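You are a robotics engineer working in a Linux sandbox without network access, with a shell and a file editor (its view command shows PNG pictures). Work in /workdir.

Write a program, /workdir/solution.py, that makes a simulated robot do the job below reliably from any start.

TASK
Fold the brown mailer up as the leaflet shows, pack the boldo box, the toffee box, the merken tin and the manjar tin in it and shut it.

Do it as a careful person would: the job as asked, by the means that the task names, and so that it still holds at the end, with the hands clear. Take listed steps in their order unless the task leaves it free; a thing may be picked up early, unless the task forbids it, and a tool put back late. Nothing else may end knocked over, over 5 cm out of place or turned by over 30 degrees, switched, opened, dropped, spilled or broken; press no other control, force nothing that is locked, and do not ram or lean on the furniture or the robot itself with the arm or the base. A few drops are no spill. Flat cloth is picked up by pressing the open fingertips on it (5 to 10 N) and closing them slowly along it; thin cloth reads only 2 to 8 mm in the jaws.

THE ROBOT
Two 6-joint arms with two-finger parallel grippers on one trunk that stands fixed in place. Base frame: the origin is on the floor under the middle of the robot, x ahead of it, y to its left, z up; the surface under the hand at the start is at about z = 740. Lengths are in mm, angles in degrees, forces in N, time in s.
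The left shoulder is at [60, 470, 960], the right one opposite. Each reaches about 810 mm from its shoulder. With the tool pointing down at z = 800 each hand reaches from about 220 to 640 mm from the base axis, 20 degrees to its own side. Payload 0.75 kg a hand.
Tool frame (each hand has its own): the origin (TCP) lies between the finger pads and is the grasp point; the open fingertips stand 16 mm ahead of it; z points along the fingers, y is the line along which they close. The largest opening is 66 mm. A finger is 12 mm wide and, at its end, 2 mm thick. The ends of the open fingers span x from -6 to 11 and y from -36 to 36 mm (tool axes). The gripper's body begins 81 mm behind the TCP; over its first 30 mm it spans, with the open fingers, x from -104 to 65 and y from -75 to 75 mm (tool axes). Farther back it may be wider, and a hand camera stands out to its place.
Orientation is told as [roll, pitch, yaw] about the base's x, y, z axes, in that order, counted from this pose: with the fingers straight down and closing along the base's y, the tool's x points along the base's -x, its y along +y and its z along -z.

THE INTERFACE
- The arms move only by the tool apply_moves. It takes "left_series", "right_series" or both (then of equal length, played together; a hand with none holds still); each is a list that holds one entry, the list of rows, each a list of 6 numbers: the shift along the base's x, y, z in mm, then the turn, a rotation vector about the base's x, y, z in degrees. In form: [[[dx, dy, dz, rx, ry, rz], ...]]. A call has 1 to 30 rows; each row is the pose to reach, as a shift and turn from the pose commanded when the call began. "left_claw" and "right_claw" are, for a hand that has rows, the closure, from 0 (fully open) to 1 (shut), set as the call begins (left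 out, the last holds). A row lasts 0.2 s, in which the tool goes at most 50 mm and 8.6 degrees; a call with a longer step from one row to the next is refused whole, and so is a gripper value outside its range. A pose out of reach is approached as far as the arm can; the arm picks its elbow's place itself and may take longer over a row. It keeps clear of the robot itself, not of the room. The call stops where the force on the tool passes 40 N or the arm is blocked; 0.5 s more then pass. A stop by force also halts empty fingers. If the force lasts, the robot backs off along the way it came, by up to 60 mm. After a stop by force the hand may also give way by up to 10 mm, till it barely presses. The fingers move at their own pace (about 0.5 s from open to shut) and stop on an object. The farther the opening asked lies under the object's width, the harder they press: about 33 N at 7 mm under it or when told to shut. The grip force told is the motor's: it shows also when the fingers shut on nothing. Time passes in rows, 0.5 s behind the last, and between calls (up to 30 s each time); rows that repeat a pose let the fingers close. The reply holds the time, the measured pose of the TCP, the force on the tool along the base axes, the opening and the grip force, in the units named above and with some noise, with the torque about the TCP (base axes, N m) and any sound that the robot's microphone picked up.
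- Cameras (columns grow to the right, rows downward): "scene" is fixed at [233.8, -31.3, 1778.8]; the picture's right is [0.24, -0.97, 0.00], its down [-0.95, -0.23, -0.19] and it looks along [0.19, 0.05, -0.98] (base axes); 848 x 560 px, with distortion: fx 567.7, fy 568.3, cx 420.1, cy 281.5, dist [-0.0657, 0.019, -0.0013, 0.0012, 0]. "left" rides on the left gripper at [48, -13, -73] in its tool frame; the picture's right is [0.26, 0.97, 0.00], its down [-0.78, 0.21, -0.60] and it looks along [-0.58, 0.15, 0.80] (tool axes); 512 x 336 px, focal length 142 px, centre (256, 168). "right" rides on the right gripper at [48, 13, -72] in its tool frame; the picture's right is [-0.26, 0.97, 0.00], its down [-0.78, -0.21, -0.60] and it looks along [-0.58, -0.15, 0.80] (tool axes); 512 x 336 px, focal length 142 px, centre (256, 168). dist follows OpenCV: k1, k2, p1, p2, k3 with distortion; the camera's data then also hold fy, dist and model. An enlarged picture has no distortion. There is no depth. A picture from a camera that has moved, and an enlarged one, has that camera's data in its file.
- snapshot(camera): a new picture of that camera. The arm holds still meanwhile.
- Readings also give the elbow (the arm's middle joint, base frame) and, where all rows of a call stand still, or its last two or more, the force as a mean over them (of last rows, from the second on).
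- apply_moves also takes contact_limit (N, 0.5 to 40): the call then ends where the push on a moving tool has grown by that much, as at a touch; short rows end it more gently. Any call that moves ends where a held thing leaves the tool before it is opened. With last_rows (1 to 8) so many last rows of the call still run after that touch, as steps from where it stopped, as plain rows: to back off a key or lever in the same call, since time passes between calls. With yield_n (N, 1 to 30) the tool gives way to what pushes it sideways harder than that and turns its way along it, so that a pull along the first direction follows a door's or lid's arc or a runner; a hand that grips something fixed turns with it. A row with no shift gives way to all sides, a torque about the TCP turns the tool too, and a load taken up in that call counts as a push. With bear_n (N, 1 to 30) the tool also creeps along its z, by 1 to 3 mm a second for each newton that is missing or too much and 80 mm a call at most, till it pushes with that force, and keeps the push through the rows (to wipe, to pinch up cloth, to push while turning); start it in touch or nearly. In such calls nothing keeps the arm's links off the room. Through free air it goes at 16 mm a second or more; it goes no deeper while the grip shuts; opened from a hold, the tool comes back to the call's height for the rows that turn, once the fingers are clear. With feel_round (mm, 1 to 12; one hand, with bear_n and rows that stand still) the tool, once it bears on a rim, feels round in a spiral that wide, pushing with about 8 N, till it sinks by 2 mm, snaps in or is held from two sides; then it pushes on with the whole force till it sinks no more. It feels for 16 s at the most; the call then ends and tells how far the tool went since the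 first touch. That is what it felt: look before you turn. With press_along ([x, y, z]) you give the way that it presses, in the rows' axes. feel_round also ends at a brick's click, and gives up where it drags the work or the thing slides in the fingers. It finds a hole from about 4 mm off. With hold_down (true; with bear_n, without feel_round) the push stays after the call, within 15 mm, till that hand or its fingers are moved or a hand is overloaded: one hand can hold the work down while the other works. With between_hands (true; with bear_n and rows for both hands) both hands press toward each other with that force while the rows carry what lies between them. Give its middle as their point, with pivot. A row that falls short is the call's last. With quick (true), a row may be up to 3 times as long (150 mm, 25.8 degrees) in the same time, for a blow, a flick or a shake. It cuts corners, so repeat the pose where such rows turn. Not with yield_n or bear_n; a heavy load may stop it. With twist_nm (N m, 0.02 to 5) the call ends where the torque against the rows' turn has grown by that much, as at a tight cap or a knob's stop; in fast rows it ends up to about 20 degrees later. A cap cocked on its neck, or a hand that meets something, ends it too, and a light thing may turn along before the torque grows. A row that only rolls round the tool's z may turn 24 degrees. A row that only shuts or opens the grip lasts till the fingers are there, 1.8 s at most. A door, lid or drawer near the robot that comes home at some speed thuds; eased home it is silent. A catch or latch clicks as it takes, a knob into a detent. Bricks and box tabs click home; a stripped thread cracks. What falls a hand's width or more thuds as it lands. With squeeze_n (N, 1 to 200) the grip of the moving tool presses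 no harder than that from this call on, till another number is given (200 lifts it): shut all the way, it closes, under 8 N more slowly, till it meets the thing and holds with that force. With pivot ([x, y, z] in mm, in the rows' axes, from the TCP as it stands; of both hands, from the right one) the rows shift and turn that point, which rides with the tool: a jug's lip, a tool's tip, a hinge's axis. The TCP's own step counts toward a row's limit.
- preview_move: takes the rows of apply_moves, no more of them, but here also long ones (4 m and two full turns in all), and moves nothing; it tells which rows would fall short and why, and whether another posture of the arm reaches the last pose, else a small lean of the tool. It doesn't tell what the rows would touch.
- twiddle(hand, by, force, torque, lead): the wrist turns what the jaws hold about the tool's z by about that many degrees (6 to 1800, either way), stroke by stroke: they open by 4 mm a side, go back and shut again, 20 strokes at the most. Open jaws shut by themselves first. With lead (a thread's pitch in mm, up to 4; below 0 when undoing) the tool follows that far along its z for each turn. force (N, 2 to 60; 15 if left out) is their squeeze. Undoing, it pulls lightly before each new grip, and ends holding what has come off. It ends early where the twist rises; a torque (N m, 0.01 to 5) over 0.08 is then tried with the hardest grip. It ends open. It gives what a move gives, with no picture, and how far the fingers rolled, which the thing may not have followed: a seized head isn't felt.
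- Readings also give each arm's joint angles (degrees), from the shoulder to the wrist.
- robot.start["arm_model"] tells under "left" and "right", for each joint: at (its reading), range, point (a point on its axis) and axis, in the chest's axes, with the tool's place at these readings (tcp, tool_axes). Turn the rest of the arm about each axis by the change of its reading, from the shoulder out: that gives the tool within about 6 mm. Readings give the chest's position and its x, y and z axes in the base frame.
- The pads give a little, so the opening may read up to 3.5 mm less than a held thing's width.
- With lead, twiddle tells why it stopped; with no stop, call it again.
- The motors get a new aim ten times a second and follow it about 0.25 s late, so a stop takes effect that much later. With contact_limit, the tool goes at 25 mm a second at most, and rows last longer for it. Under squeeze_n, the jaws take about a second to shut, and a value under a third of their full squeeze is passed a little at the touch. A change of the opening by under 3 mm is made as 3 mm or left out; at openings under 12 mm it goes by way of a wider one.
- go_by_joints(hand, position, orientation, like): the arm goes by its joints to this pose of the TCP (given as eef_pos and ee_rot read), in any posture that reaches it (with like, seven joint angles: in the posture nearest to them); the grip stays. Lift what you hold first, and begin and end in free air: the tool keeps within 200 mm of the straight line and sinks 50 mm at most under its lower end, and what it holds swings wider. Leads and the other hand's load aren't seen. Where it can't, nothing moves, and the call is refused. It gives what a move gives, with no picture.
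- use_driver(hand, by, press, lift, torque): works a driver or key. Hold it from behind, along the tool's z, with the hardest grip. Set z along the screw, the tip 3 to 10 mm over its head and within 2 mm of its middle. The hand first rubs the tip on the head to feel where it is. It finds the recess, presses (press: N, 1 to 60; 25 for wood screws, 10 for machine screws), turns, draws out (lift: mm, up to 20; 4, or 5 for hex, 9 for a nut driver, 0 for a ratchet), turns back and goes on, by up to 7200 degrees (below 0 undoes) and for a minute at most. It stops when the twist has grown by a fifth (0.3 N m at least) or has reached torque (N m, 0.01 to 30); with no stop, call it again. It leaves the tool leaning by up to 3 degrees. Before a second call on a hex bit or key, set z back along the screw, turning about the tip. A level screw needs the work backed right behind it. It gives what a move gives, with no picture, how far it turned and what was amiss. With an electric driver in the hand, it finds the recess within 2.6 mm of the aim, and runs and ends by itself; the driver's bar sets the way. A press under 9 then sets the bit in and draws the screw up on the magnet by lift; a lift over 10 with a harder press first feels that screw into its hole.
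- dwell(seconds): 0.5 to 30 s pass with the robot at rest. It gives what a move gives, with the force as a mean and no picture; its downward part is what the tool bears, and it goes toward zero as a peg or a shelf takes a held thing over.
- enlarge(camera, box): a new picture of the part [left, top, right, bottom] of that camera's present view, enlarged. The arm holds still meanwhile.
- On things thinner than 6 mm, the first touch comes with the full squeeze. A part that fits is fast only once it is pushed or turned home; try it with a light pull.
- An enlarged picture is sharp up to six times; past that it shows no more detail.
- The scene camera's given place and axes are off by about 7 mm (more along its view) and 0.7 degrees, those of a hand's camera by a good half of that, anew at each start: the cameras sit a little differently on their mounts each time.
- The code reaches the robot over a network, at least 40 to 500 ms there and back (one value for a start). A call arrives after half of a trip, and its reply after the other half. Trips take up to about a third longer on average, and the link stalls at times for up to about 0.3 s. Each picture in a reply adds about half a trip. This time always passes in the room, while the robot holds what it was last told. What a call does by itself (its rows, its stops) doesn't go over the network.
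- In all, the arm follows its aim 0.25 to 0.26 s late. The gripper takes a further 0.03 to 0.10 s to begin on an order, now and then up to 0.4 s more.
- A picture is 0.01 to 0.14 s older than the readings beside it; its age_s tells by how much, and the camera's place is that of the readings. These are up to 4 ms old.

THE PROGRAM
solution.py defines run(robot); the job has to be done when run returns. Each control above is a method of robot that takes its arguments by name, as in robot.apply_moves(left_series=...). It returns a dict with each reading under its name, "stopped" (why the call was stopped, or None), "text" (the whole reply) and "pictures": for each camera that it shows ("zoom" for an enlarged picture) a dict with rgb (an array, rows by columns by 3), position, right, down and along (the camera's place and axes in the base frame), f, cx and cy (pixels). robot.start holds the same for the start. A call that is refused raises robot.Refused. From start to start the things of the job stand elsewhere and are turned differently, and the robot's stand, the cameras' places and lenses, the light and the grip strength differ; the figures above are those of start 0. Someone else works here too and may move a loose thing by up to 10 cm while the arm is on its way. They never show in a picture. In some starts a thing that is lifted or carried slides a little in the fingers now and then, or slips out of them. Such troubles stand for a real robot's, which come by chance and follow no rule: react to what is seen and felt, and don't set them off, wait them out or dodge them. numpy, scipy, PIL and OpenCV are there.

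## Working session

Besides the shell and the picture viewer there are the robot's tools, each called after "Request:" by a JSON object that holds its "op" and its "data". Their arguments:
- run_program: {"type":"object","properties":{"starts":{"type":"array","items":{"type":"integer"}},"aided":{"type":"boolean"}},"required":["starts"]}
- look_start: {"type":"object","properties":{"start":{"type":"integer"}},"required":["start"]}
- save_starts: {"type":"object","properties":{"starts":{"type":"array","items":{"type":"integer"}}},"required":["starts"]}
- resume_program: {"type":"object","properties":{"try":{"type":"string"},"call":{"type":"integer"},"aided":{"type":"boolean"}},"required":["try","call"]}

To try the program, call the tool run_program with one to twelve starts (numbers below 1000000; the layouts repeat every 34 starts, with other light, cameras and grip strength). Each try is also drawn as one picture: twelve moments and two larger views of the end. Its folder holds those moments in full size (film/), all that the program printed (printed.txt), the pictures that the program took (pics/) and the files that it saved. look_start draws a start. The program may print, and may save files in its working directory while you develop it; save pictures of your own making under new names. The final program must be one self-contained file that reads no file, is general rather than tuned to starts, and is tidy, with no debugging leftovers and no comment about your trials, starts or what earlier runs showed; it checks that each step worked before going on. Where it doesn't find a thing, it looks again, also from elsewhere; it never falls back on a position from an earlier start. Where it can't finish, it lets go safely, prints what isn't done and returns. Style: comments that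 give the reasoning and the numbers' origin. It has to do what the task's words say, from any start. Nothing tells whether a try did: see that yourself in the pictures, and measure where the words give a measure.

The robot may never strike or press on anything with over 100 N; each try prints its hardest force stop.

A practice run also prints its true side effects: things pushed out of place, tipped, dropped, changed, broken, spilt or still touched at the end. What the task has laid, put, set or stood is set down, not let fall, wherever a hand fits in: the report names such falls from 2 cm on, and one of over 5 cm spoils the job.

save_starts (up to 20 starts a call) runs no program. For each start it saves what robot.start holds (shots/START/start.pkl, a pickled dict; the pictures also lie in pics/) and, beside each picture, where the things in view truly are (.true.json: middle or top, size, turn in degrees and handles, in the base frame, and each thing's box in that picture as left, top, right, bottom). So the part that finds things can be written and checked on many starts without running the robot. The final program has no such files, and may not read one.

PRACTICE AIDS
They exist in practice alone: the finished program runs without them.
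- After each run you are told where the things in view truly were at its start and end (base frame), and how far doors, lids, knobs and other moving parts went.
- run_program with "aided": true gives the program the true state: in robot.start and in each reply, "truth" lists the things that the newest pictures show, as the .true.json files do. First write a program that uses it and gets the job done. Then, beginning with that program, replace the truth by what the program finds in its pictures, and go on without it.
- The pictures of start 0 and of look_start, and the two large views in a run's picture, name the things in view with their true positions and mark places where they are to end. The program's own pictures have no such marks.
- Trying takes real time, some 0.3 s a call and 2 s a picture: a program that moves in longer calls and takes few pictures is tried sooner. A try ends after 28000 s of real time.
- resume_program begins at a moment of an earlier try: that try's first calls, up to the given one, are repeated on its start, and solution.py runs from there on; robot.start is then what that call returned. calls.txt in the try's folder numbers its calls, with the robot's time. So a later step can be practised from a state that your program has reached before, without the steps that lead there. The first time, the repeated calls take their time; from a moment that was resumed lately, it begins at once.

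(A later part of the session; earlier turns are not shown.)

```bash
cd /workdir; cat src/p5_job.py
```

```text
# ---------------------------------------------------------------- the job

# Where the floor's middle has to lie (x, y, turn) for the arms to reach the work without meeting the
# robot's base: for the back wall, for the front wall, and for all that follows.
FOR_BACK, FOR_FRONT, FOR_REST = (303, 30, -2), (385, 15, -9), (388, 0, 0)
# The goods wait at x = 475, this far to the side: the hands come low only nearer to the robot or the middle.
WAITING = (330, 410)
# The goods' places (u, v) in the box, and how far the hand leans toward the robot to clear the lid there.
PACKING = {'toffee box': (-10, 3, 8), 'boldo box': (3, 49, 12), 'manjar tin': (24, -45, 25), 'merken tin': (-26, -47, 0)}
WALL = {1: 'back', -1: 'front'}
SET_TIME = 29       # a crease keeps 0.6 of its widest fold when held this long, and 0.5 if let go at once


def finger(point, R, width, toward):
    """The tip that puts the end of one finger, the one on the side toward, at the point."""
    return point - R[:, 1] * np.sign(R[:, 1] @ toward) * width / 2


def corner(R, direction):
    """How far the shut fingertips' corner (14 by 4 mm) stands out from their middle in that direction."""
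    return 7 * abs(direction @ R[:, 0]) + 2 * abs(direction @ R[:, 1])


def side_tool(m, s, tilt, lead):
    """Jaws that close across the side wall, camera to the back; the hand leans out by tilt and to the front by lead."""
    return rot(m.along(1, 0), -s * tilt) @ rot(m.along(0, 1), -lead) @ tool(m.yaw, 0, 180)


def ramp(x, points, values):
    return float(np.interp(x, points, values))


class Job:
    """In the methods, s is the side (1 left, -1 right) and e the end (1 back, -1 front)."""

    def __init__(self, robot):
        self.rig = Rig(robot)
        self.eyes = Eyes(self.rig)
        self.mailer = None
        self.goods, self.packed, self.latched = {}, [], []

    def go(self, hand, way, speed=100, jaws=None, **options):
        self.rig.move({hand: way}, speed, jaws, **options)

    # ------------------------------------------------------------ looking

    def look(self, folds=None):
        """Measure the mailer with both hands parked and pointing at it; folds are the changes expected."""
        m = self.mailer.but(folds or {})
        for hand, s in SIDE.items():
            arm = self.rig.arm[hand]
            wrist = arm.true(arm.parked)[0] - DOWN @ arm.wrist
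            x, y, z = m.at(15, 0, 50) - wrist
            R = tool(np.degrees(np.arctan2(y, x)), np.degrees(np.arctan2(np.hypot(x, y), -z)), -90 * s)
            self.rig.park(hand)
            self.rig.swing(hand, arm.posture(wrist + R @ arm.wrist, R, False))
        self.mailer = self.eyes.measure(m, list(folds or {}))

    def locate_blank(self):
        """Find the blank with the scene camera, with the arms out to the sides or else raised."""
        for x, y, z in ((250, 560, 1000), (400, 640, 900), (300, 330, 1150)):
            for hand, s in SIDE.items():
                self.rig.swing(hand, self.rig.arm[hand].posture(vec(x, s * y, z), DOWN, False))
            view = self.eyes.view('scene')
            self.mailer = find_blank(view)
            if self.mailer:
                self.eyes.card['scene'] = view.card
                return view
        raise Failed('the flat mailer is not to be seen')

    def calibrate(self, thorough):
        """Calibrate the arms on the blank, in postures like those of the work."""
        # Heading, tilt and spin of the left hand, its wrist's way, the point (u, v) it aims at, and from how far.
        rough = [(-90, 0, -90, 0, 110, 110, 190), (-60, 25, -90, 0, 60, 60, 180), (-100, 35, 0, 0, 90, 100, 170),
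                 (-20, 15, 0, 0, 150, 130, 150), (-90, 15, 90, 0, 100, 140, 140)]
        fine = [(-88, 45, -90, 0, 50, -20, 280), (-90, 15, 180, 0, 40, 130, 140), (-90, 0, 90, 0, 70, 100, 130),
                (-115, 48, 90, 0, 130, 90, 150), (-70, 50, 90, 0, 60, 70, 150), (-105, 60, 0, 0, 170, 30, 220),
                (-90, 22, 0, 0, 110, 20, 200), (-90, 5, -90, 0, 170, 190, 150),
                (-90, 10, 90, 1, 70, 170, 120), (-95, 50, 90, 1, 70, 90, 160), (-120, 35, 180, 1, 60, 110, 150)]
        m = self.mailer
        for hand, s in SIDE.items():
            poses = []
            for heading, tilt, spin, flipped, u, v, far in fine if thorough else rough:
                R = tool(s * heading, tilt, s * spin)
                poses.append((m.at(u, s * v) - far * R[:, 2], R, bool(flipped)))
            self.eyes.calibrate(hand, m, poses)
        # The arms know better than the scene camera where the robot's base is.
        shift = np.mean([arm.fix[17:19] for arm in self.rig.arm.values()], 0)
        for arm in self.rig.arm.values():
            arm.shift_foot(-shift)
        self.mailer = Mailer(m.origin - (*shift, 0), m.yaw)
        self.eyes.scene = (self.eyes.scene[0] - (*shift, 0), self.eyes.scene[1])
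        self.eyes.place_scene(self.mailer)

    def until(self, what, done, step, tries=3):
        """Do a step till the cameras show it done. A step returns the folds that it expects."""
        for _ in range(tries):
            if done():
                return
            try:
                folds = step()
            except Failed as trouble:
                print(f'{what}: {trouble}; looking again')
                self.let_go()
                folds = self.mailer.folds
            self.look(folds)
        if not done():
            raise Failed(f'{what} did not work in {tries} tries')

    def let_go(self):
        """Take the push off both hands, open them a little and draw them back."""
        for hand, arm in self.rig.arm.items():
            if np.abs(arm.aim_q - arm.parked)[:3].max() > 8:
                self.go(hand, [(arm.tip, arm.R)], jaws=arm.width + 16, hold=3)
                self.go(hand, [(arm.tip - 40 * arm.R[:, 2] + 50 * Z, None)], 80)
                self.rig.park(hand)

    # ------------------------------------------------------------ the goods

    def search(self, name):
        """Look for a good with the scene camera, then with the hands' cameras from above."""
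        found = self.eyes.good('scene', name)
        first = 1 if 'box' in name else -1
        for s, x, y in [(s, x, y) for s in (first, -first) for x, y in ((450, 300), (560, 330), (330, 300), (450, 130), (420, 450))]:
            if found:
                break
            R = tool(0, ramp(x, (400, 560), (0, 25)))
            self.rig.approach(HAND[s], [(vec(x, s * y, TABLE) - 250 * R[:, 2], R)], OPEN)
            found = self.eyes.good(HAND[s], name)
            self.rig.park(HAND[s])
        if not found:
            raise Failed(f'the {name} is not to be seen')
        self.goods[name] = found

    def grasp(self, good, hand, leads, yaw):
        """A pose in reach that takes the good by its width, 14 mm under its top, and the hand's heading.
        Of those that lean least, the one is taken that needs the least turn to the heading yaw."""
        arm = self.rig.arm[hand]
        tip = good.centre + (good.height / 2 - 14) * Z
        headings = yaw + np.arange(-180, 180, 20) if good.round else good.yaw + vec(0, 180)
        for roll, lead in [(roll, lead) for roll in (0, 10, -10, 18, -18) for lead in leads]:
            for heading in sorted(headings, key=lambda a: abs((a - yaw + 180) % 360 - 180)):
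                R = side_tool(Mailer(tip, heading), 1, roll, lead)
                if all(arm.posture(tip + back, R, False) is not None for back in (12 * R[:, 2], 90 * Z)):
                    return tip, R, heading
        raise Failed(f'the {good.name} lies out of reach')

    def pick(self, name, leads, yaw):
        """Take a good, after a last look from above it. Returns the hand and its heading."""
        for _ in range(6):
            good = self.goods[name]
            hand = HAND[1 if good.centre[1] > 0 else -1]
            arm = self.rig.arm[hand]
            tip, R, _ = self.grasp(good, hand, leads, yaw)
            self.rig.approach(hand, [(tip + 90 * Z, R), (tip + 70 * Z, R)], OPEN)
            seen = self.eyes.good(hand, name)
            if not seen:
                self.rig.park(hand)
                self.search(name)
                continue
            self.goods[name] = seen
            tip, Q, heading = self.grasp(seen, hand, leads, yaw)
            if np.linalg.norm(seen.centre - good.centre) > 25 or np.linalg.norm(rvec(Q @ R.T)) > 30:
                continue
            self.go(hand, [(tip + 32 * Z, Q)], 120, free=True)
            self.go(hand, [(tip, Q)], 80)
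            if np.linalg.norm(arm.tip - tip) < 7:
                self.go(hand, [(tip, Q)], jaws=0, hold=5)
                if abs(arm.width - seen.width + 1.5) < 4:
                    return hand, heading
            self.go(hand, [(arm.tip, None)], jaws=OPEN, hold=3)
            self.go(hand, [(tip + 70 * Z, None)])
        raise Failed(f'the {name} could not be taken')

    def carry(self, hand, name, way, speed=150, **options):
        """Move a held good; False, with the hand open and raised, if it has slipped out."""
        arm = self.rig.arm[hand]
        try:
            self.go(hand, way, speed, carrying=True, **options)
            if arm.width > self.goods[name].width - 8:
                return True
        except Failed as trouble:
            print(f'{name}: {trouble}')
        self.go(hand, [(arm.tip, arm.R)], jaws=OPEN, hold=3)
        self.go(hand, [(arm.tip + 60 * Z, None)])
        return False

    def set_down(self, hand, name, tip, R):
        """Lower the good till it stands, open just enough to free it, and rise."""
        arm = self.rig.arm[hand]
        if not self.carry(hand, name, [(tip, R), (tip, R, -3 * Z)], 60):
            return False
        self.go(hand, [(arm.tip, None)], jaws=self.goods[name].width + 5, hold=4)
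        self.go(hand, [(tip + 75 * Z, R)], 120)
        return True

    def put_aside(self, name, spot):
        """Set a good on its waiting place, lengthwise; it is carried just over the others' tops."""
        for _ in range(4):
            hand, heading = self.pick(name, (0, 12, -12, 24, -24, 34, -34), 0)
            good, (tip, R) = self.goods[name], self.rig.arm[hand].aim
            turn = (heading + 90) % 180 - 90
            goal, Q = vec(*spot, tip[2]), rot(Z, -turn) @ R
            if self.carry(hand, name, [(tip + 38 * Z, R), (goal + 38 * Z, Q)]) and self.set_down(hand, name, goal, Q):
                self.goods[name] = Good(name, (*spot, good.centre[2]), 0, good.order)
                return
            self.rig.park(hand)
            self.search(name)
        raise Failed(f'the {name} could not be put aside')

    def make_room(self):
        """Bring the two goods of each side to their waiting places, the one that lies nearer to them first."""
        for name in GOODS:
            if name not in self.goods:
                self.search(name)
        for s, names in ((1, list(GOODS)[:2]), (-1, list(GOODS)[2:])):
            spots = [vec(475, s * y) for y in WAITING]
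            first, second = sorted(names, key=lambda n: np.linalg.norm(self.goods[n].centre[:2] - sum(spots) / 2))
            spots.sort(key=lambda spot: -np.linalg.norm(self.goods[second].centre[:2] - spot))
            for name, spot in zip((first, second), spots):
                self.put_aside(name, spot)
            self.rig.park(HAND[s])

    def pack(self, name):
        u, v, lead = PACKING[name]
        m = self.mailer
        hand, heading = self.pick(name, (lead,), m.yaw)
        s, (tip, R) = SIDE[hand], self.rig.arm[hand].aim
        goal, Q = m.at(u, v, CARD + tip[2] - TABLE), side_tool(m, s, 0, lead)
        beside, over = m.at(-15, s * 175, goal[2] - TABLE + 36), 68 * Z
        way = [(tip + 38 * Z, R), (beside, Q), (beside + 32 * Z, Q), (goal + over, Q), (goal + 36 * Z, Q)]
        if self.carry(hand, name, way, free=True):
            self.rig.settle(hand)
            if self.set_down(hand, name, goal, Q):
                self.packed.append(name)
        self.go(hand, [(beside + 60 * Z, Q)], 150)
        return {}

    # ------------------------------------------------------------ holding and moving the mailer

    def pin(self, s, u, v, force):
        """Press the floor onto the table with the shut fingertips."""
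        m, hand = self.mailer, HAND[s]
        R = tool(m.yaw - 90 * s, 20, 180)
        self.rig.approach(hand, [(m.at(u, s * (v + 30), 110), R), (m.at(u, s * v, 15), R)], 0)
        self.go(hand, [(m.at(u, s * v, CARD + corner(R, Z)), R), (None, None, -force * Z)], 60)

    def unpin(self, s):
        tip, R = self.rig.arm[HAND[s]].aim
        self.go(HAND[s], [(tip, R), (tip - 120 * R[:, 2], R)], 120)

    def hold_wall(self, s):
        """Take a finished side wall and press the box onto the table by it."""
        m, hand = self.mailer, HAND[s]
        tip, R = m.at(-20, s * 100, 35), side_tool(m, s, 0, 0)
        self.rig.approach(hand, [(tip + 90 * Z, R), (tip + 40 * Z, R)], 30)
        self.go(hand, [(tip, R)], 80, free=True)
        self.go(hand, [(tip, R)], jaws=0, hold=4)
        self.go(hand, [(tip, R, -8 * Z)])

    def release(self, hand, jaws, way):
        """Take the push off, open, and leave along shifts from where the hand is."""
        arm = self.rig.arm[hand]
        self.go(hand, [(None, None)])
        self.go(hand, [(arm.tip, None)], jaws=jaws, hold=3)
        self.go(hand, [(arm.tip + shift, None) for shift in way])

    def drag(self, goal):
        """Slide the flat card under both hands' fingertips. They press where the hands, 150 mm wide,
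        stay clear of the robot's base, which ends at x = 170."""
        m, spots = self.mailer, {}
        for hand, s in SIDE.items():
            spots[hand] = next(((u, s * v) for u, v in ((0, 178), (30, 178), (85, 128)) if min(m.at(u, s * v)[0], goal.at(u, s * v)[0]) > 282), (165, s * 80))

        def way(hand, share, z, force=0):
            k = Mailer(m.origin + share * (goal.origin - m.origin), m.yaw + share * (goal.yaw - m.yaw))
            ahead = goal.at(*spots[hand]) - m.at(*spots[hand])
            pull = 0.35 * ahead / max(15, np.linalg.norm(ahead)) * (share > 0)     # the card's friction on the table
            return k.at(*spots[hand], z), tool(k.yaw - 90 * SIDE[hand], 13, 180), force * (pull - Z)

        for hand, s in SIDE.items():
            tip, R, _ = way(hand, 0, 15)
            self.rig.approach(hand, [(tip + m.along(0, 40 * s, 120), R), (tip + 50 * Z, R), (tip, R)], 0)
        self.rig.move({h: [way(h, 0, CARD + 2), way(h, 0, CARD + 2, 8)] for h in HANDS}, 50)
        self.rig.move({h: [way(h, share, CARD + 2, 8) for share in np.linspace(0.1, 1, 5)] for h in HANDS}, 50)
        for _ in range(3):
            miss = {h: (way(h, 1, 0)[0] - arm.tip) * (1, 1, 0) for h, arm in self.rig.arm.items()}
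            if max(np.linalg.norm(d) for d in miss.values()) < 3:
                break
            self.rig.move({h: [(arm.aim[0] + 0.8 * miss[h], None, arm.push)] for h, arm in self.rig.arm.items()}, 30)
        self.rig.move({h: [(arm.tip, None), (arm.tip + goal.along(0, 30 * SIDE[h], 90), None)] for h, arm in self.rig.arm.items()}, 80)

    def shift(self, goal):
        """Slide the box by its front wall."""
        m, hand = self.mailer, 'right'

        def pose(k, back=0):
            R = rot(k.along(0, 1), m.folds['front'] - 90) @ rot(k.along(1, 0), 8) @ tool(k.yaw, 0, -90)
            return k.on('front', -FRONT - 30, -60) - back * R[:, 2], R

        self.rig.approach(hand, [pose(m, 90), pose(m, 40)], 24)
        self.go(hand, [pose(m)], 80, free=True)
        self.go(hand, [pose(m)], jaws=0, hold=4)
        self.go(hand, [pose(goal)], 40, free=True)
        self.rig.settle(hand)
        self.release(hand, 24, [-90 * pose(goal)[1][:, 2]])

    def bring(self, place, within=10):
        """Bring the mailer to within so many mm of a place; a degree counts as 3 mm."""
        def there():
            return np.abs(vec(*self.mailer.origin[:2], 3 * self.mailer.yaw) - vec(1, 1, 3) * place).max() < within

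        def slide():
            goal = Mailer((*place[:2], TABLE), place[2], self.mailer.folds)
            (self.shift if goal.folds['front'] > 60 else self.drag)(goal)
            self.mailer = goal

        self.until('moving the mailer', there, slide)

    # ------------------------------------------------------------ front and back wall

    def lift_edge(self, hand, R, crease, out, length, top, forces):
        """Raise a flat flap: one finger's pad pushes on its edge toward the crease and follows its arc."""
        def pad(angle, off, push):
            ray = np.cos(np.radians(angle)) * out + np.sin(np.radians(angle)) * Z
            edge = crease + (length + off) * ray + CARD / 2 * (Z + cross(cross(ray, out), ray) / max(1e-6, np.sin(np.radians(angle))) * (angle > 0) - Z * (angle == 0))
            return finger(edge + 7 * abs(R[2, 0]) * Z, R, OPEN, out), R, push - forces(angle) * ray * (off == 0)

        tip = pad(0, 3, 0 * Z)[0]
        self.go(hand, [(tip + 10 * Z, R)], free=True)
        self.go(hand, [(tip, R), (tip, R, -5 * Z)], 40)
        self.go(hand, [pad(0, 0, -6 * Z + 3 * out), pad(0, 0, -6 * Z)], 40)
        self.go(hand, [pad(angle, 0, 0 * Z) for angle in np.linspace(0, top, 14)], 40, hold=3)
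        return pad
```

```bash
cd /workdir; for f in x0 x1 x2 x3 x4; do echo "#### $f"; cat dev/$f.py; done
```

```text
#### x0
def lean(m, az, tilt, s):
    """tool for the hand of side s; az: direction the fingers point to, in the mailer's axes; jaws close in the plane of the tilt"""
    return tool(m.yaw + az, tilt, -90 * s)
def finger(point, R, width, outward):
    return point - R[:, 1] * np.sign(R[:, 1] @ outward) * width / 2
SNAP = set(); STRICT = True
HAND = {1: 'left', -1: 'right'}
def mover(rig):
    def go(tag, ways, speed=100, flip=False, **k):
        if tag in ('over', 'above', 'pin above'):
            for h, w in ways.items(): rig.travel(h, *w[0][:2], flip)
        r = rig.move(ways, speed, **k); keep = LAST['r']
        if tag in SNAP: rig.robot.snapshot(camera='scene')
        LAST['r'] = keep; m = truth_mailer()
        log(f'[{CALLS[0]}]', tag, *[f"{h[0]} {m.own(rig.arm[h].tip)} e {rig.arm[h].tip - rig.arm[h].aim[0]} F {np.round(rig.arm[h].force).astype(int)} w{rig.arm[h].width:.0f}" for h in ways],
            *[f"(o {np.round(a.force).astype(int)})" for h, a in rig.arm.items() if h not in ways and a.tip[2] < 810], '|', m.origin[:2], m.yaw, TRUTH['brown mailer']['tilt'], ' '.join(f'{short(k)}={v:.0f}' for k, v in m.folds.items() if abs(v) > 1.5))
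        if r and 'force' in r and STRICT: raise Failed(r)
        return r
    go.rig = rig
    return go
#### x1
def low(R, width=0):
    return 8 * abs(R[2, 0]) + (width / 2 + 2) * abs(R[2, 1])
def hold(go, m, H, u, v, R, force=15):
    go('above', {H: [(m.at(u, v, 30), R)]}, 200, claw={H: 1}, free=True)
    go('hold', {H: [(m.at(u, v, CARD + low(R)), None), (None, None, -force * Z)]}, 60)
class Flap:
    def __init__(s, hinge, out, L, R): s.hinge, s.out, s.L, s.R = hinge, out, L, R
    def pad(s, h, z, push=np.zeros(3)):
        return (finger(s.hinge + h * s.out + (z + 8 * abs(s.R[2, 0])) * Z, s.R, 66, s.out), s.R, push)
    def arc(s, th, f=8, d=0):
        c, n = np.cos(np.radians(th)), np.sin(np.radians(th))
        return s.pad(s.L * c + 1.4 * n, 1.4 + s.L * n - 1.4 * c - d, -f * (c * s.out + n * Z))
    def where(s, arm):
        p = arm.tip + arm.R[:, 1] * np.sign(arm.R[:, 1] @ s.out) * 33 - s.hinge; h, z = p @ s.out, p[2] - 8 * abs(s.R[2, 0]); return f'(r {np.hypot(h, z - 1.4) - s.L:.1f} z {z:.1f} a {np.degrees(np.arctan2(z, h)):.0f})'
def padlift(rig, go, flaps, top=42, F=8):
    def each(f): return {h: f(k) for h, k in flaps.items()}
    def where(): log('   at', *[k.where(rig.arm[h]) for h, k in flaps.items()])
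    go('above', each(lambda k: [k.pad(k.L + 3, 40)]), 200, claw=each(lambda k: 0), free=list(flaps))
    go('pre', each(lambda k: [k.pad(k.L + 3, 10)]), free=list(flaps))
    go('touch', each(lambda k: [k.pad(k.L + 3, 0), k.pad(k.L + 3, 0, -5 * Z)]), 40); where()
    go('push', each(lambda k: [k.pad(k.L, 0, -6 * Z - 5 * k.out), k.pad(k.L, 0, -6 * Z - F * k.out)]), 40); where()
    if STEP:
        for t in (0, 4, 8, 14, 20, 30, 40, top + 8): go(f'lift{t}', each(lambda k: [k.arc(t, F)]), 40); where()
    else: go('lift', each(lambda k: [k.arc(t, F) for t in np.arange(0, top + 11, 4)]), 40, hold=3); where()
    go('off', each(lambda k: [k.arc(top, F), k.arc(top - 8, 5), k.arc(top - 16, 2), k.pad(k.L + 7, k.L * 0.35), k.pad(k.L + 7, 5)]), 40)
STEP = False
def begin(robot):
    rig = Rig(robot); c = TRUTH['brown mailer']['centre']; n = {313: 20, 358: 23, 333: 14}[int(c[0])]
    for h in HANDS:
        a = rig.arm[h]; a.fix = np.array(FIX[n][h]); a.read(robot.start); a.restart()
    rig.move({h: [(vec(330, 250 * s, 900), DOWN)] for h, s in SIDE.items()}, 200, free=True)
    rig.picture('scene')
    return rig
#### x2
def edgeroll(rig, go, h, P, o, L, R0, th0, tops, S=15, N=16, b=5, wait=0, release=True, pin=None):
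    """P: point on the crease at the table; o: outward; L: crease to edge"""
    a = cross(o, Z); c, n = np.cos(np.radians(th0)), np.sin(np.radians(th0))
    edge = L * c + 1.4 * n; w0 = min(66, edge + b + 3.5 + 8 * n); pre = -3.5 if th0 < 5 else 0
    B = P - (b + 1) * o + (CARD + 7 * abs(R0[2, 0]) + (1.2 if pre else 0)) * Z
    def pose(r, w, push=0, up=0, slip=0):
        T = rot(a, r); return (B + slip * o + T @ ((w / 2 + 1) * o + up * Z), T @ R0, -push * Z)
    go('over', {h: [pose(pre, w0, 0, 90)]}, 200, claw={h: 1 - w0 / 66}, squeeze_n=200)
    go('above', {h: [pose(pre, w0, 0, 20 + L * n)]}, 150, free=[h])
    go('pre', {h: [pose(pre, w0, 0, 8)]}, 60, free=[h])
    go('down', {h: [pose(pre, w0), pose(pre, w0, N)]}, 40)
    w = edge + b - 2
    go('shut', {h: [pose(pre, w, N, 0, 1)]}, 40, claw={h: 1 - (edge - 7) / 66}, squeeze_n=S, hold=5)
    if pre: B = B - 1.2 * Z
    for r in tops:
        w = rig.arm[h].width + 2; slip = np.clip(edge + b - w, 0, b)
        if go(f'roll{r}', {h: [pose(x, w, N, 0, slip) for x in np.linspace(pre, r, 5)[1:]]}, 60): break
        pre = r
        log('      T', LAST['r'][h + '_wrist_torque'], 'rot err', rvec(rig.arm[h].R @ rig.arm[h].aim[1].T))
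    if pin: pin()
    if wait: rig.take(rig.robot.dwell(seconds=wait))
    if release:
        back = (0.57 if wait else 0.5) * (th0 + pre) - th0 + 2
        w = rig.arm[h].width + 2; slip = np.clip(edge + b - w, 0, b)
        go('back', {h: [pose(x, w, N, 0, slip) for x in np.linspace(pre, back, 5)[1:]] + [pose(back, w, 6, 0, slip)]}, 60)
        w1 = min(66, w + 3)
        go('open', {h: [pose(back, w1, 0, 1, slip)]}, 60, claw={h: 1 - w1 / 66}, hold=3)
        go('up', {h: [pose(back, w1, 0, 70, slip)]}, 100)
    return pose
def faceroll(rig, go, h, P, o, L, R0, th0, tops, r=15, N=10, wait=0):
    a = cross(o, Z); H = P + 1.4 * Z; c, n = np.cos(np.radians(th0)), np.sin(np.radians(th0))
    def pose(th, push=0, up=0):
        T = rot(a, th - 90); return (H + T @ ((r + up) * Z), T @ R0, -push * Z)
    w0 = min(66, (L - r) * c + 26); mid = (L + r) / 2 * c
    go('over', {h: [(H + mid * o + 95 * Z, R0)]}, 200, claw={h: 1 - w0 / 66}, squeeze_n=200, free=[h])
    go('down', {h: [(H + mid * o + r * Z, R0)]}, 80, free=[h])
    go('shut', {h: [pose(90)]}, 25, claw={h: 1}, hold=4)
    th = 90
    for t in tops:
        if go(f'roll{t}', {h: [pose(x, N) for x in np.linspace(th, t, 5)[1:]]}, 60): break
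        th = t; log('      T', LAST['r'][h + '_wrist_torque'], 'rot err', rvec(rig.arm[h].R @ rig.arm[h].aim[1].T))
    for _ in range(int(np.ceil(wait / 30))): rig.take(rig.robot.dwell(seconds=min(wait, 30)))
    go('held', {h: [pose(th, N)]})
    go('back', {h: [pose(x, N) for x in np.linspace(th, 88, 6)[1:]] + [pose(88)]}, 60)
    go('open', {h: [pose(85)]}, 60, claw={h: 1 - 24 / 66}, hold=3)
    go('up', {h: [pose(85, 0, 70)]}, 100)
def drag(rig, go, m, goal, N=8, u=-15):
    def ways(f): return {h: f(s) for h, s in SIDE.items()}
    def P(k, s, z, push=0):
        d = goal.at(u, 148 * s) - m.at(u, 148 * s)
        return (k.at(u, 148 * s, z), tool(k.yaw - 90 * s, 13, 180), push * (0.35 * d / max(15, np.linalg.norm(d)) * (k is not m) - Z))
    go('above', ways(lambda s: [(m.at(u, 200 * s, 150), P(m, s, 0)[1]), P(m, s, 70), P(m, s, 15)]), 200, claw=ways(lambda s: 1), free=True)
    go('press', ways(lambda s: [P(m, s, CARD + 2), P(m, s, CARD + 2, N)]), 50)
    mids = [Mailer(m.origin + k * (goal.origin - m.origin), m.yaw + k * (goal.yaw - m.yaw)) for k in np.linspace(0, 1, 7)[1:]]
    for k in mids[1::2]: go('drag', ways(lambda s: [P(k, s, CARD + 2, N)]), 50)
    for _ in range(3):
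        miss = {h: (P(goal, s, 0)[0] - rig.arm[h].tip) * (1, 1, 0) for h, s in SIDE.items()}
        if max(np.linalg.norm(d) for d in miss.values()) < 3: break
        go('more', {h: [(rig.arm[h].aim[0] + 0.8 * miss[h], None, rig.arm[h].push)] for h in HANDS}, 30)
    if 'DRY' in globals(): TRUTH['brown mailer'].update(centre=list(goal.origin), yaw=goal.yaw - 90)
    go('up', {h: [(rig.arm[h].tip, None), (rig.arm[h].tip + 90 * Z + goal.along(0, 30 * s), None)] for h, s in SIDE.items()}, 80)
def sideroll(rig, go, s, e, tops, tau=33, v=131, r=36, N=6, wait=0, entry=47, pin=None, unpin=None, S=200):
    m = truth_mailer(); flip = e > 0; arm = rig.arm[HAND[s]]
    h = HAND[s]; a = cross(m.along(e, 0), Z); H = m.at(e * FRONT, s * v, 1.4); R0 = rot(m.along(1, 0), -s * tau) @ tool(m.yaw, 0, 90 * s if flip else -90 * s)
    def pose(th, push=0, back=0):
        T = rot(a, th - 90); return (H + T @ (r * Z - back * R0[:, 2]), T @ R0, -push * Z)
    go('over', {h: [pose(70, 0, 110), pose(entry + 8, 0, 70)]}, 200, flip, claw={h: 0}, squeeze_n=S, free=[h])
    if pin: pin()
    go('pre', {h: [pose(entry + 4, 0, 35)]}, 60, free=[h])
    go('in', {h: [pose(entry + 2, 0, 10), pose(entry)]}, 40)
    go('half', {h: [pose(entry + 2)]}, 25, claw={h: 0.55}, hold=4)
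    go('shut', {h: [pose(entry + 4)]}, 25, claw={h: 1}, hold=6)
    go('rise', {h: [pose(entry + 10, N)]}, 40)
    if unpin: unpin()
    th = entry + 10
    for t in tops:
        if go(f'roll{t}', {h: [pose(x, N) for x in np.linspace(th, t, 5)[1:]]}, 60): break
        th = t; log('      T', LAST['r'][h + '_wrist_torque'], 'rot err', rvec(arm.R @ arm.aim[1].T), arm.q)
    for _ in range(int(np.ceil(wait / 30))): rig.take(rig.robot.dwell(seconds=min(wait, 30)))
    go('held', {h: [pose(th, N)]})
    go('back', {h: [pose(x, N) for x in np.linspace(th, 84, 8)[1:]] + [pose(84)]}, 60)
    go('open', {h: [pose(82)]}, 60, claw={h: 1 - 36 / 66}, hold=3)
    go('out', {h: [pose(82, 0, 50), (pose(82, 0, 110)[0] + m.along(0, 30 * s), None)]}, 100)
def park(go, h): go.rig.park(h)

def pin(go, s, u=0, v=85, force=10, tilt=20):
    m = truth_mailer(); R = tool(m.yaw - 90 * s, tilt, 180); H = HAND[s]
    go('pin above', {H: [(m.at(u, s * v + s * 30, 110), R), (m.at(u, s * v, 15), R)]}, 200, claw={H: 1}, free=True)
    go('pin', {H: [(m.at(u, s * v, CARD + low(R)), None), (None, None, -force * Z)]}, 60)
def unpin(rig, go, s):
    a = rig.arm[HAND[s]]; go('unpin', {HAND[s]: [(None, None), (a.aim[0] - 120 * a.R[:, 2], None)]}, 120)
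#### x3
def earlift(rig, go, s, e, top=20):
    m = truth_mailer(); h = HAND[s]
    pin(go, -s, u=70 if e > 0 else -50, v=60, force=14)
    padlift(rig, go, {h: Flap(m.at(80 * e, EAR * s), m.along(0, s), 51.2, lean(m, -90 * s, 8, s))}, top=top, F=7)
    go('clear', {h: [(rig.arm[h].aim[0] + 70 * Z, None)]})
def earroll(rig, go, s, e, tau, v, top=54, S=20, N=10, wait=0, pin=None):
    m = truth_mailer(); h = HAND[s]; arm = rig.arm[h]; o = m.along(e, 0); a = cross(o, Z); name = 'back' if e > 0 else 'front'
    R0 = rot(m.along(1, 0), -s * tau) @ tool(m.yaw, 0, 90 * s if tau < 20 else -90 * s); H = m.at(e * FRONT, s * v, 1.4)
    ear = f'{h} {name} ear'; p0, p1 = [(m.on(ear, e * u, s * v) - H) @ o for u in (59.5, 111)]
    mid, w0 = (p0 + p1) / 2, min(66, p1 - p0 + 14); z = 1.4 + 7 * abs(R0[2, 0])
    def pose(r, push=0, up=0): T = rot(a, r); return (H + T @ (mid * o + z * Z + up * -R0[:, 2]), T @ R0, -push * Z)
    go('over', {h: [pose(0, 0, 90)]}, 200, claw={h: 1 - w0 / 66}, squeeze_n=200, free=[h])
    go('pre', {h: [pose(0, 0, 10)]}, 80, free=[h])
    go('down', {h: [pose(0, 0, 1)]}, 40)
    go('shut', {h: [pose(0, 0, 1)]}, 40, claw={h: 1 - (p1 - p0 - 14) / 66}, squeeze_n=S, hold=5); log('      grip', LAST['r'][h + '_grip_force'], 'edge', p0, p1)
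    r0 = 0
    for r in (10, top):
        if go(f'roll{r}', {h: [pose(x, N) for x in np.linspace(r0, r, 5)]}, 60): break
        r0 = r; log('      grip', LAST['r'][h + '_grip_force'], 'rot err', rvec(arm.R @ arm.aim[1].T))
    if pin: pin()
    if wait: rig.take(rig.robot.dwell(seconds=wait))
    th0 = m.folds[name]; back = 0.55 * (th0 + r0) - th0 + 8
    go('back', {h: [pose(x, N) for x in np.linspace(r0, back, 5)[1:]] + [pose(back, N)]}, 60)
    w1 = min(66, arm.width + 7)
    go('open', {h: [pose(back, 4)]}, 60, claw={h: 1 - w1 / 66}, hold=3)
    go('up1', {h: [pose(back, 0, 12)]}, 60)
    go('up', {h: [pose(back, 0, 70), (pose(back, 0, 70)[0] + 30 * Z, R0)]}, 100)
#### x4
def earpush(rig, go, s, e, top=145, wait=29, spin=90, az=(25, -20), rad=37, z0=(24, 16), tilt=48, wall=88):
    m = truth_mailer(); h = HAND[s]; name = 'back' if e > 0 else 'front'; ear = f'{h} {name} ear'; a0, w0 = m.folds[ear], m.folds[name]
    def pose(al, off=0, back=0):
        k = m.but({ear: al, name: np.interp(al, (a0, a0 + 25), (w0, wall))}); Q, t = k.frame(ear); n = -Q[:, 2]
        R = tool(m.yaw - s * (90 + e * np.interp(al, (0, 140), az)), tilt, spin * s)
        return (k.on(ear, e * (FRONT + np.interp(al, (80, 135), z0)), s * (EAR + rad), -CARD / 2) + n * (7 * abs(n @ R[:, 0]) + 2 * abs(n @ R[:, 1]) + off) - back * R[:, 2], R)
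    go('over', {h: [pose(a0, 10, 110), pose(a0, 10, 45)]}, 200, claw={h: 1}, free=[h])
    go('near', {h: [pose(a0, 8)]}, 60, free=[h])
    al = a0
    for t in (45, 90, top):
        go(f'ear{t}', {h: [pose(x) for x in np.linspace(al, t, 5)]}, 50); al = t
    rig.take(rig.robot.dwell(seconds=wait)); go('held', {h: [pose(al)]})
    z0 = (z0[1] - 3,) * 2
    go('back', {h: [pose(x) for x in np.linspace(al, 85, 6)] + [pose(75, 4)]}, 120)
    go('out', {h: [pose(75, 4, 100)]}, 120)
def precrease(rig, go, s, top=165, wait=20, F=8):
    m = truth_mailer(); h = HAND[s]; out = m.along(0, s); R = lean(m, -90 * s, 8, -s)
    def pad(p, push=np.zeros(3)): return (finger(p, R, 66, out), R, push)
    def arc(g, off=0):
        k = m.but({h + ' outer': 0, h + ' top': g / 2, h + ' inner': g / 2}); Q, t = k.frame(h + ' inner')
        d = np.interp(g, (55, 90), (0, 14))
        return pad(k.on(h + ' inner', -5, s * (INNER_END - d), -CARD / 2 - off), -np.interp(g, (45, 75), (F, 0)) * s * Q[:, 1])
    E = m.at(-5, s * INNER_END)
    go('above', {h: [pad(E + 3 * out + 90 * Z), pad(E + 3 * out + 40 * Z)]}, 200, claw={h: 0}, free=[h])
    go('pre', {h: [pad(E + 3 * out + 10 * Z)]}, free=[h])
    go('touch', {h: [pad(E + 3 * out), pad(E + 3 * out, -5 * Z)]}, 40)
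    go('push', {h: [pad(E, -6 * Z - 5 * out), pad(E, -6 * Z - F * out)]}, 40)
    g = 0
    for t in (24, 55, 90, 130, top):
        go(f'arc{t}', {h: [arc(x) for x in np.linspace(g, t, 7)]}, 40); g = t
    rig.take(rig.robot.dwell(seconds=wait))
    go('back', {h: [arc(x) for x in np.linspace(top, 105, 6)] + [arc(92, 4)]}, 50)
    go('up', {h: [(arc(92, 4)[0] + 60 * Z, R)]}, 100)
def servo(go, h, tag, way, along, n=3, tol=0.8, most=16, **k):
    """way ends at a pose; the push along the given directions is trimmed till the tip is there"""
    arm = go.rig.arm[h]; r = go(tag + '.', {h: way}, 40, **k)
    for _ in range(n):
        miss = sum(d * (d @ (arm.aim[0] - arm.tip)) for d in along)
        if r or np.linalg.norm(miss) < tol: break
        push = arm.push + 1.0 * miss; push *= min(1, most / np.linalg.norm(push))
        r = go(tag + '.', {h: [(None, None, push)]}, 40)
    go.rig.robot.snapshot(camera='scene'); log('   ', tag, 'push', truth_mailer().own(arm.push + truth_mailer().origin)); go(tag, {h: [(None, None, arm.push)]})
    return r
def scoop(rig, go, s, top=84, W=44, u=-14, wait=20):
    m = truth_mailer(); h = HAND[s]; out = m.along(0, s)
    def pad(p, push=np.zeros(3), tilt=52, w=W): R = lean(m, -90 * s, tilt, -s); return (finger(p, R, w, out), R, push)
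    def arc(th, off=0):
        k = m.but({h + ' outer': th}); Q, t = k.frame(h + ' outer')
        return pad(k.on(h + ' outer', u, s * (TOP - 5), -CARD / 2 - off), np.zeros(3), np.interp(th, (45, 88), (52, 35)))
    E = m.at(u, s * TOP, 4)
    go('above', {h: [pad(E + 45 * out + 90 * Z), pad(E + 42 * out + 30 * Z)]}, 200, True, claw={h: 1 - W / 66}, free=[h])
    go('pre', {h: [pad(E + 40 * out + 2 * Z)]}, free=[h])
    go('push', {h: [pad(E + 3 * out)]}, 40)
    go('out45', {h: [arc(x) for x in np.linspace(10, 45, 8)]}, 40)
    go('out', {h: [arc(x) for x in np.linspace(45, top + 4, 8)]}, 40)
    rig.take(rig.robot.dwell(seconds=wait))
    go('out', {h: [arc(x) for x in np.linspace(top, 40, 8)] + [arc(38, 5)]}, 60)
def rollin(rig, go, s, t2=11, top=89, W=44, u=-14):
    m = truth_mailer(); h = HAND[s]; out = m.along(0, s); arm = rig.arm[h]; t0 = m.folds[h + ' outer']
    def pad(p, push=np.zeros(3), tilt=52, w=W): R = lean(m, -90 * s, tilt, -s); return (finger(p, R, w, out), R, push)
    def arc(th, d=16, off=0):
        k = m.but({h + ' outer': th})
        return pad(k.on(h + ' outer', u, s * (TOP - d), -CARD / 2 - off), -np.interp(th, (t0, 85), (0, 3)) * out, np.interp(th, (45, 88), (52, 35)))
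    go('in', {h: [arc(t0, 0, 6), arc(t0, 17, 4)]}, 40)
    servo(go, h, 'out', [arc(x) for x in np.linspace(t0, top, 8)], [out], tol=1.5)
    P = lambda d: m.at(u, s * (OUTER + 1.4 + (90 - top) * np.interp(d, (20, 40), (1, 0))), 60.3 - d)
    side = lambda: out * (out @ arm.push)
    servo(go, h, 'untilt', [pad(P(20), side(), t2)], [out])
    go('w40', {h: [pad(P(34), 0 * out, t2, 40)]}, 40, claw={h: 1 - 40 / 66}, hold=2)
    servo(go, h, 'deep', [pad(P(54), 0 * out, t2, 34)], [Z], claw={h: 1 - 34 / 66}, hold=2, tol=2)
    go('w24', {h: [pad(P(54), arm.push, t2, 24)]}, 40, claw={h: 1 - 24 / 66}, hold=3)
    unpin(rig, go, -s); mark('w24', rig)
    go('w0', {h: [(arm.tip + 6 * out, None)]}, 40, claw={h: 1}, hold=6)
    go('w0', {h: [(None, None)]}, 40, hold=10)
    go('open', {h: [(arm.tip, arm.R)]}, 40, claw={h: max(0, 1 - (arm.width + 16) / 66)}, hold=3)
    go("up", {h: [(arm.tip - 100 * arm.R[:, 2], None)]}, 80)
def earpress(rig, go, s, F=14, top=95, a=34, tilt=46):
    """hand of side s rights both walls by its own side's ears"""
    m = truth_mailer(); h = HAND[s]; arm = rig.arm[h]; R = tool(m.yaw - 90 * s, tilt, 0)
    def spots(k): return [k.on(f'{h} {n} ear', e * np.interp(a, (27, 51), (111, 97)), s * (EAR + a)) for n, e in (('front', -1), ('back', 1))]
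    def pose(k, up=0, push=0): p = spots(k); return ((p[0] + p[1]) / 2 + up * Z + 6 * R[:, 2] + 9.3 * R[:, 0] * np.sign(R[2, 0]), R, -push * Z)
    def claw(k): p = spots(k); return {h: np.clip(1 - (np.linalg.norm(p[0] - p[1]) - 2) / 66, 0, 1)}
    log('   spots', *[m.own(p) for p in spots(m)])
    go('over', {h: [pose(m, 70), pose(m, 12)]}, 150, claw=claw(m), free=[h], squeeze_n=200)
    go('on', {h: [pose(m), pose(m, 0, F)]}, 40)
    for t in (1 / 3, 2 / 3, 1):
        k = m.but({n: m.folds[n] + t * (top - m.folds[n]) for n in ('front', 'back')})
        go('right', {h: [pose(k, 0, F)]}, 40, claw=claw(k), hold=3)
def squeeze(rig, go, s, steps=((22, 42), (32, 36), (40, 24), (46, 0))):
    m = truth_mailer(); h = HAND[s]; out = m.along(0, s); arm = rig.arm[h]; R = lean(m, -90 * s, 0, -s)
    def pad(d, w, off=0, push=0): return (finger(m.at(-5, s * (OUTER + 1.4 + off), 60.3 - d), R, w, out), R, -push * Z)
    go('over', {h: [pad(-60, 52, 12), pad(-15, 52, 12)]}, 150, claw={h: 1 - 52 / 66}, free=[h], squeeze_n=200)
    go('down', {h: [pad(12, 52, 10), pad(14, 52, 3)]}, 40)
    for d, w in steps:
        go('squeeze', {h: [pad(d, max(w, 9))]}, 40, claw={h: 1 - w / 66}, hold=3)
    for _ in range(2): go('squeeze', {h: [pad(46, 9)]}, 40, hold=10)
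    go('open', {h: [pad(46, 9)]}, 40, claw={h: 1 - 26 / 66}, hold=3)
    go('up', {h: [pad(-50, 9)]}, 80)
def shift(rig, go, s, goal, v=60):
    m = truth_mailer(); h = HAND[s]
    def pose(k, back=0):
        R = rot(cross(k.along(-1, 0), Z), m.folds['front'] - 90) @ rot(k.along(1, 0), -s * 8) @ tool(k.yaw, 0, 90 * s)
        R = rot(R[:, 2], 0) @ R
        return (Mailer(k.origin, k.yaw, m.folds).on('front', -FRONT - 30, s * v) - back * R[:, 2], R)
    go('over', {h: [pose(m, 90), pose(m, 40)]}, 150, claw={h: 1 - 24 / 66}, free=[h], squeeze_n=200)
    go('down', {h: [pose(m)]}, 80, free=[h])
    go('grip', {h: [pose(m)]}, claw={h: 1}, hold=4)
    go('slide', {h: [pose(goal)]}, 40, free=[h]); rig.settle([h])
    if 'DRY' in globals(): TRUTH['brown mailer'].update(centre=list(goal.origin), yaw=goal.yaw - 90)
    go('open', {h: [pose(goal)]}, claw={h: 1 - 24 / 66}, hold=3)
    go('up', {h: [pose(goal, 90)]})
```

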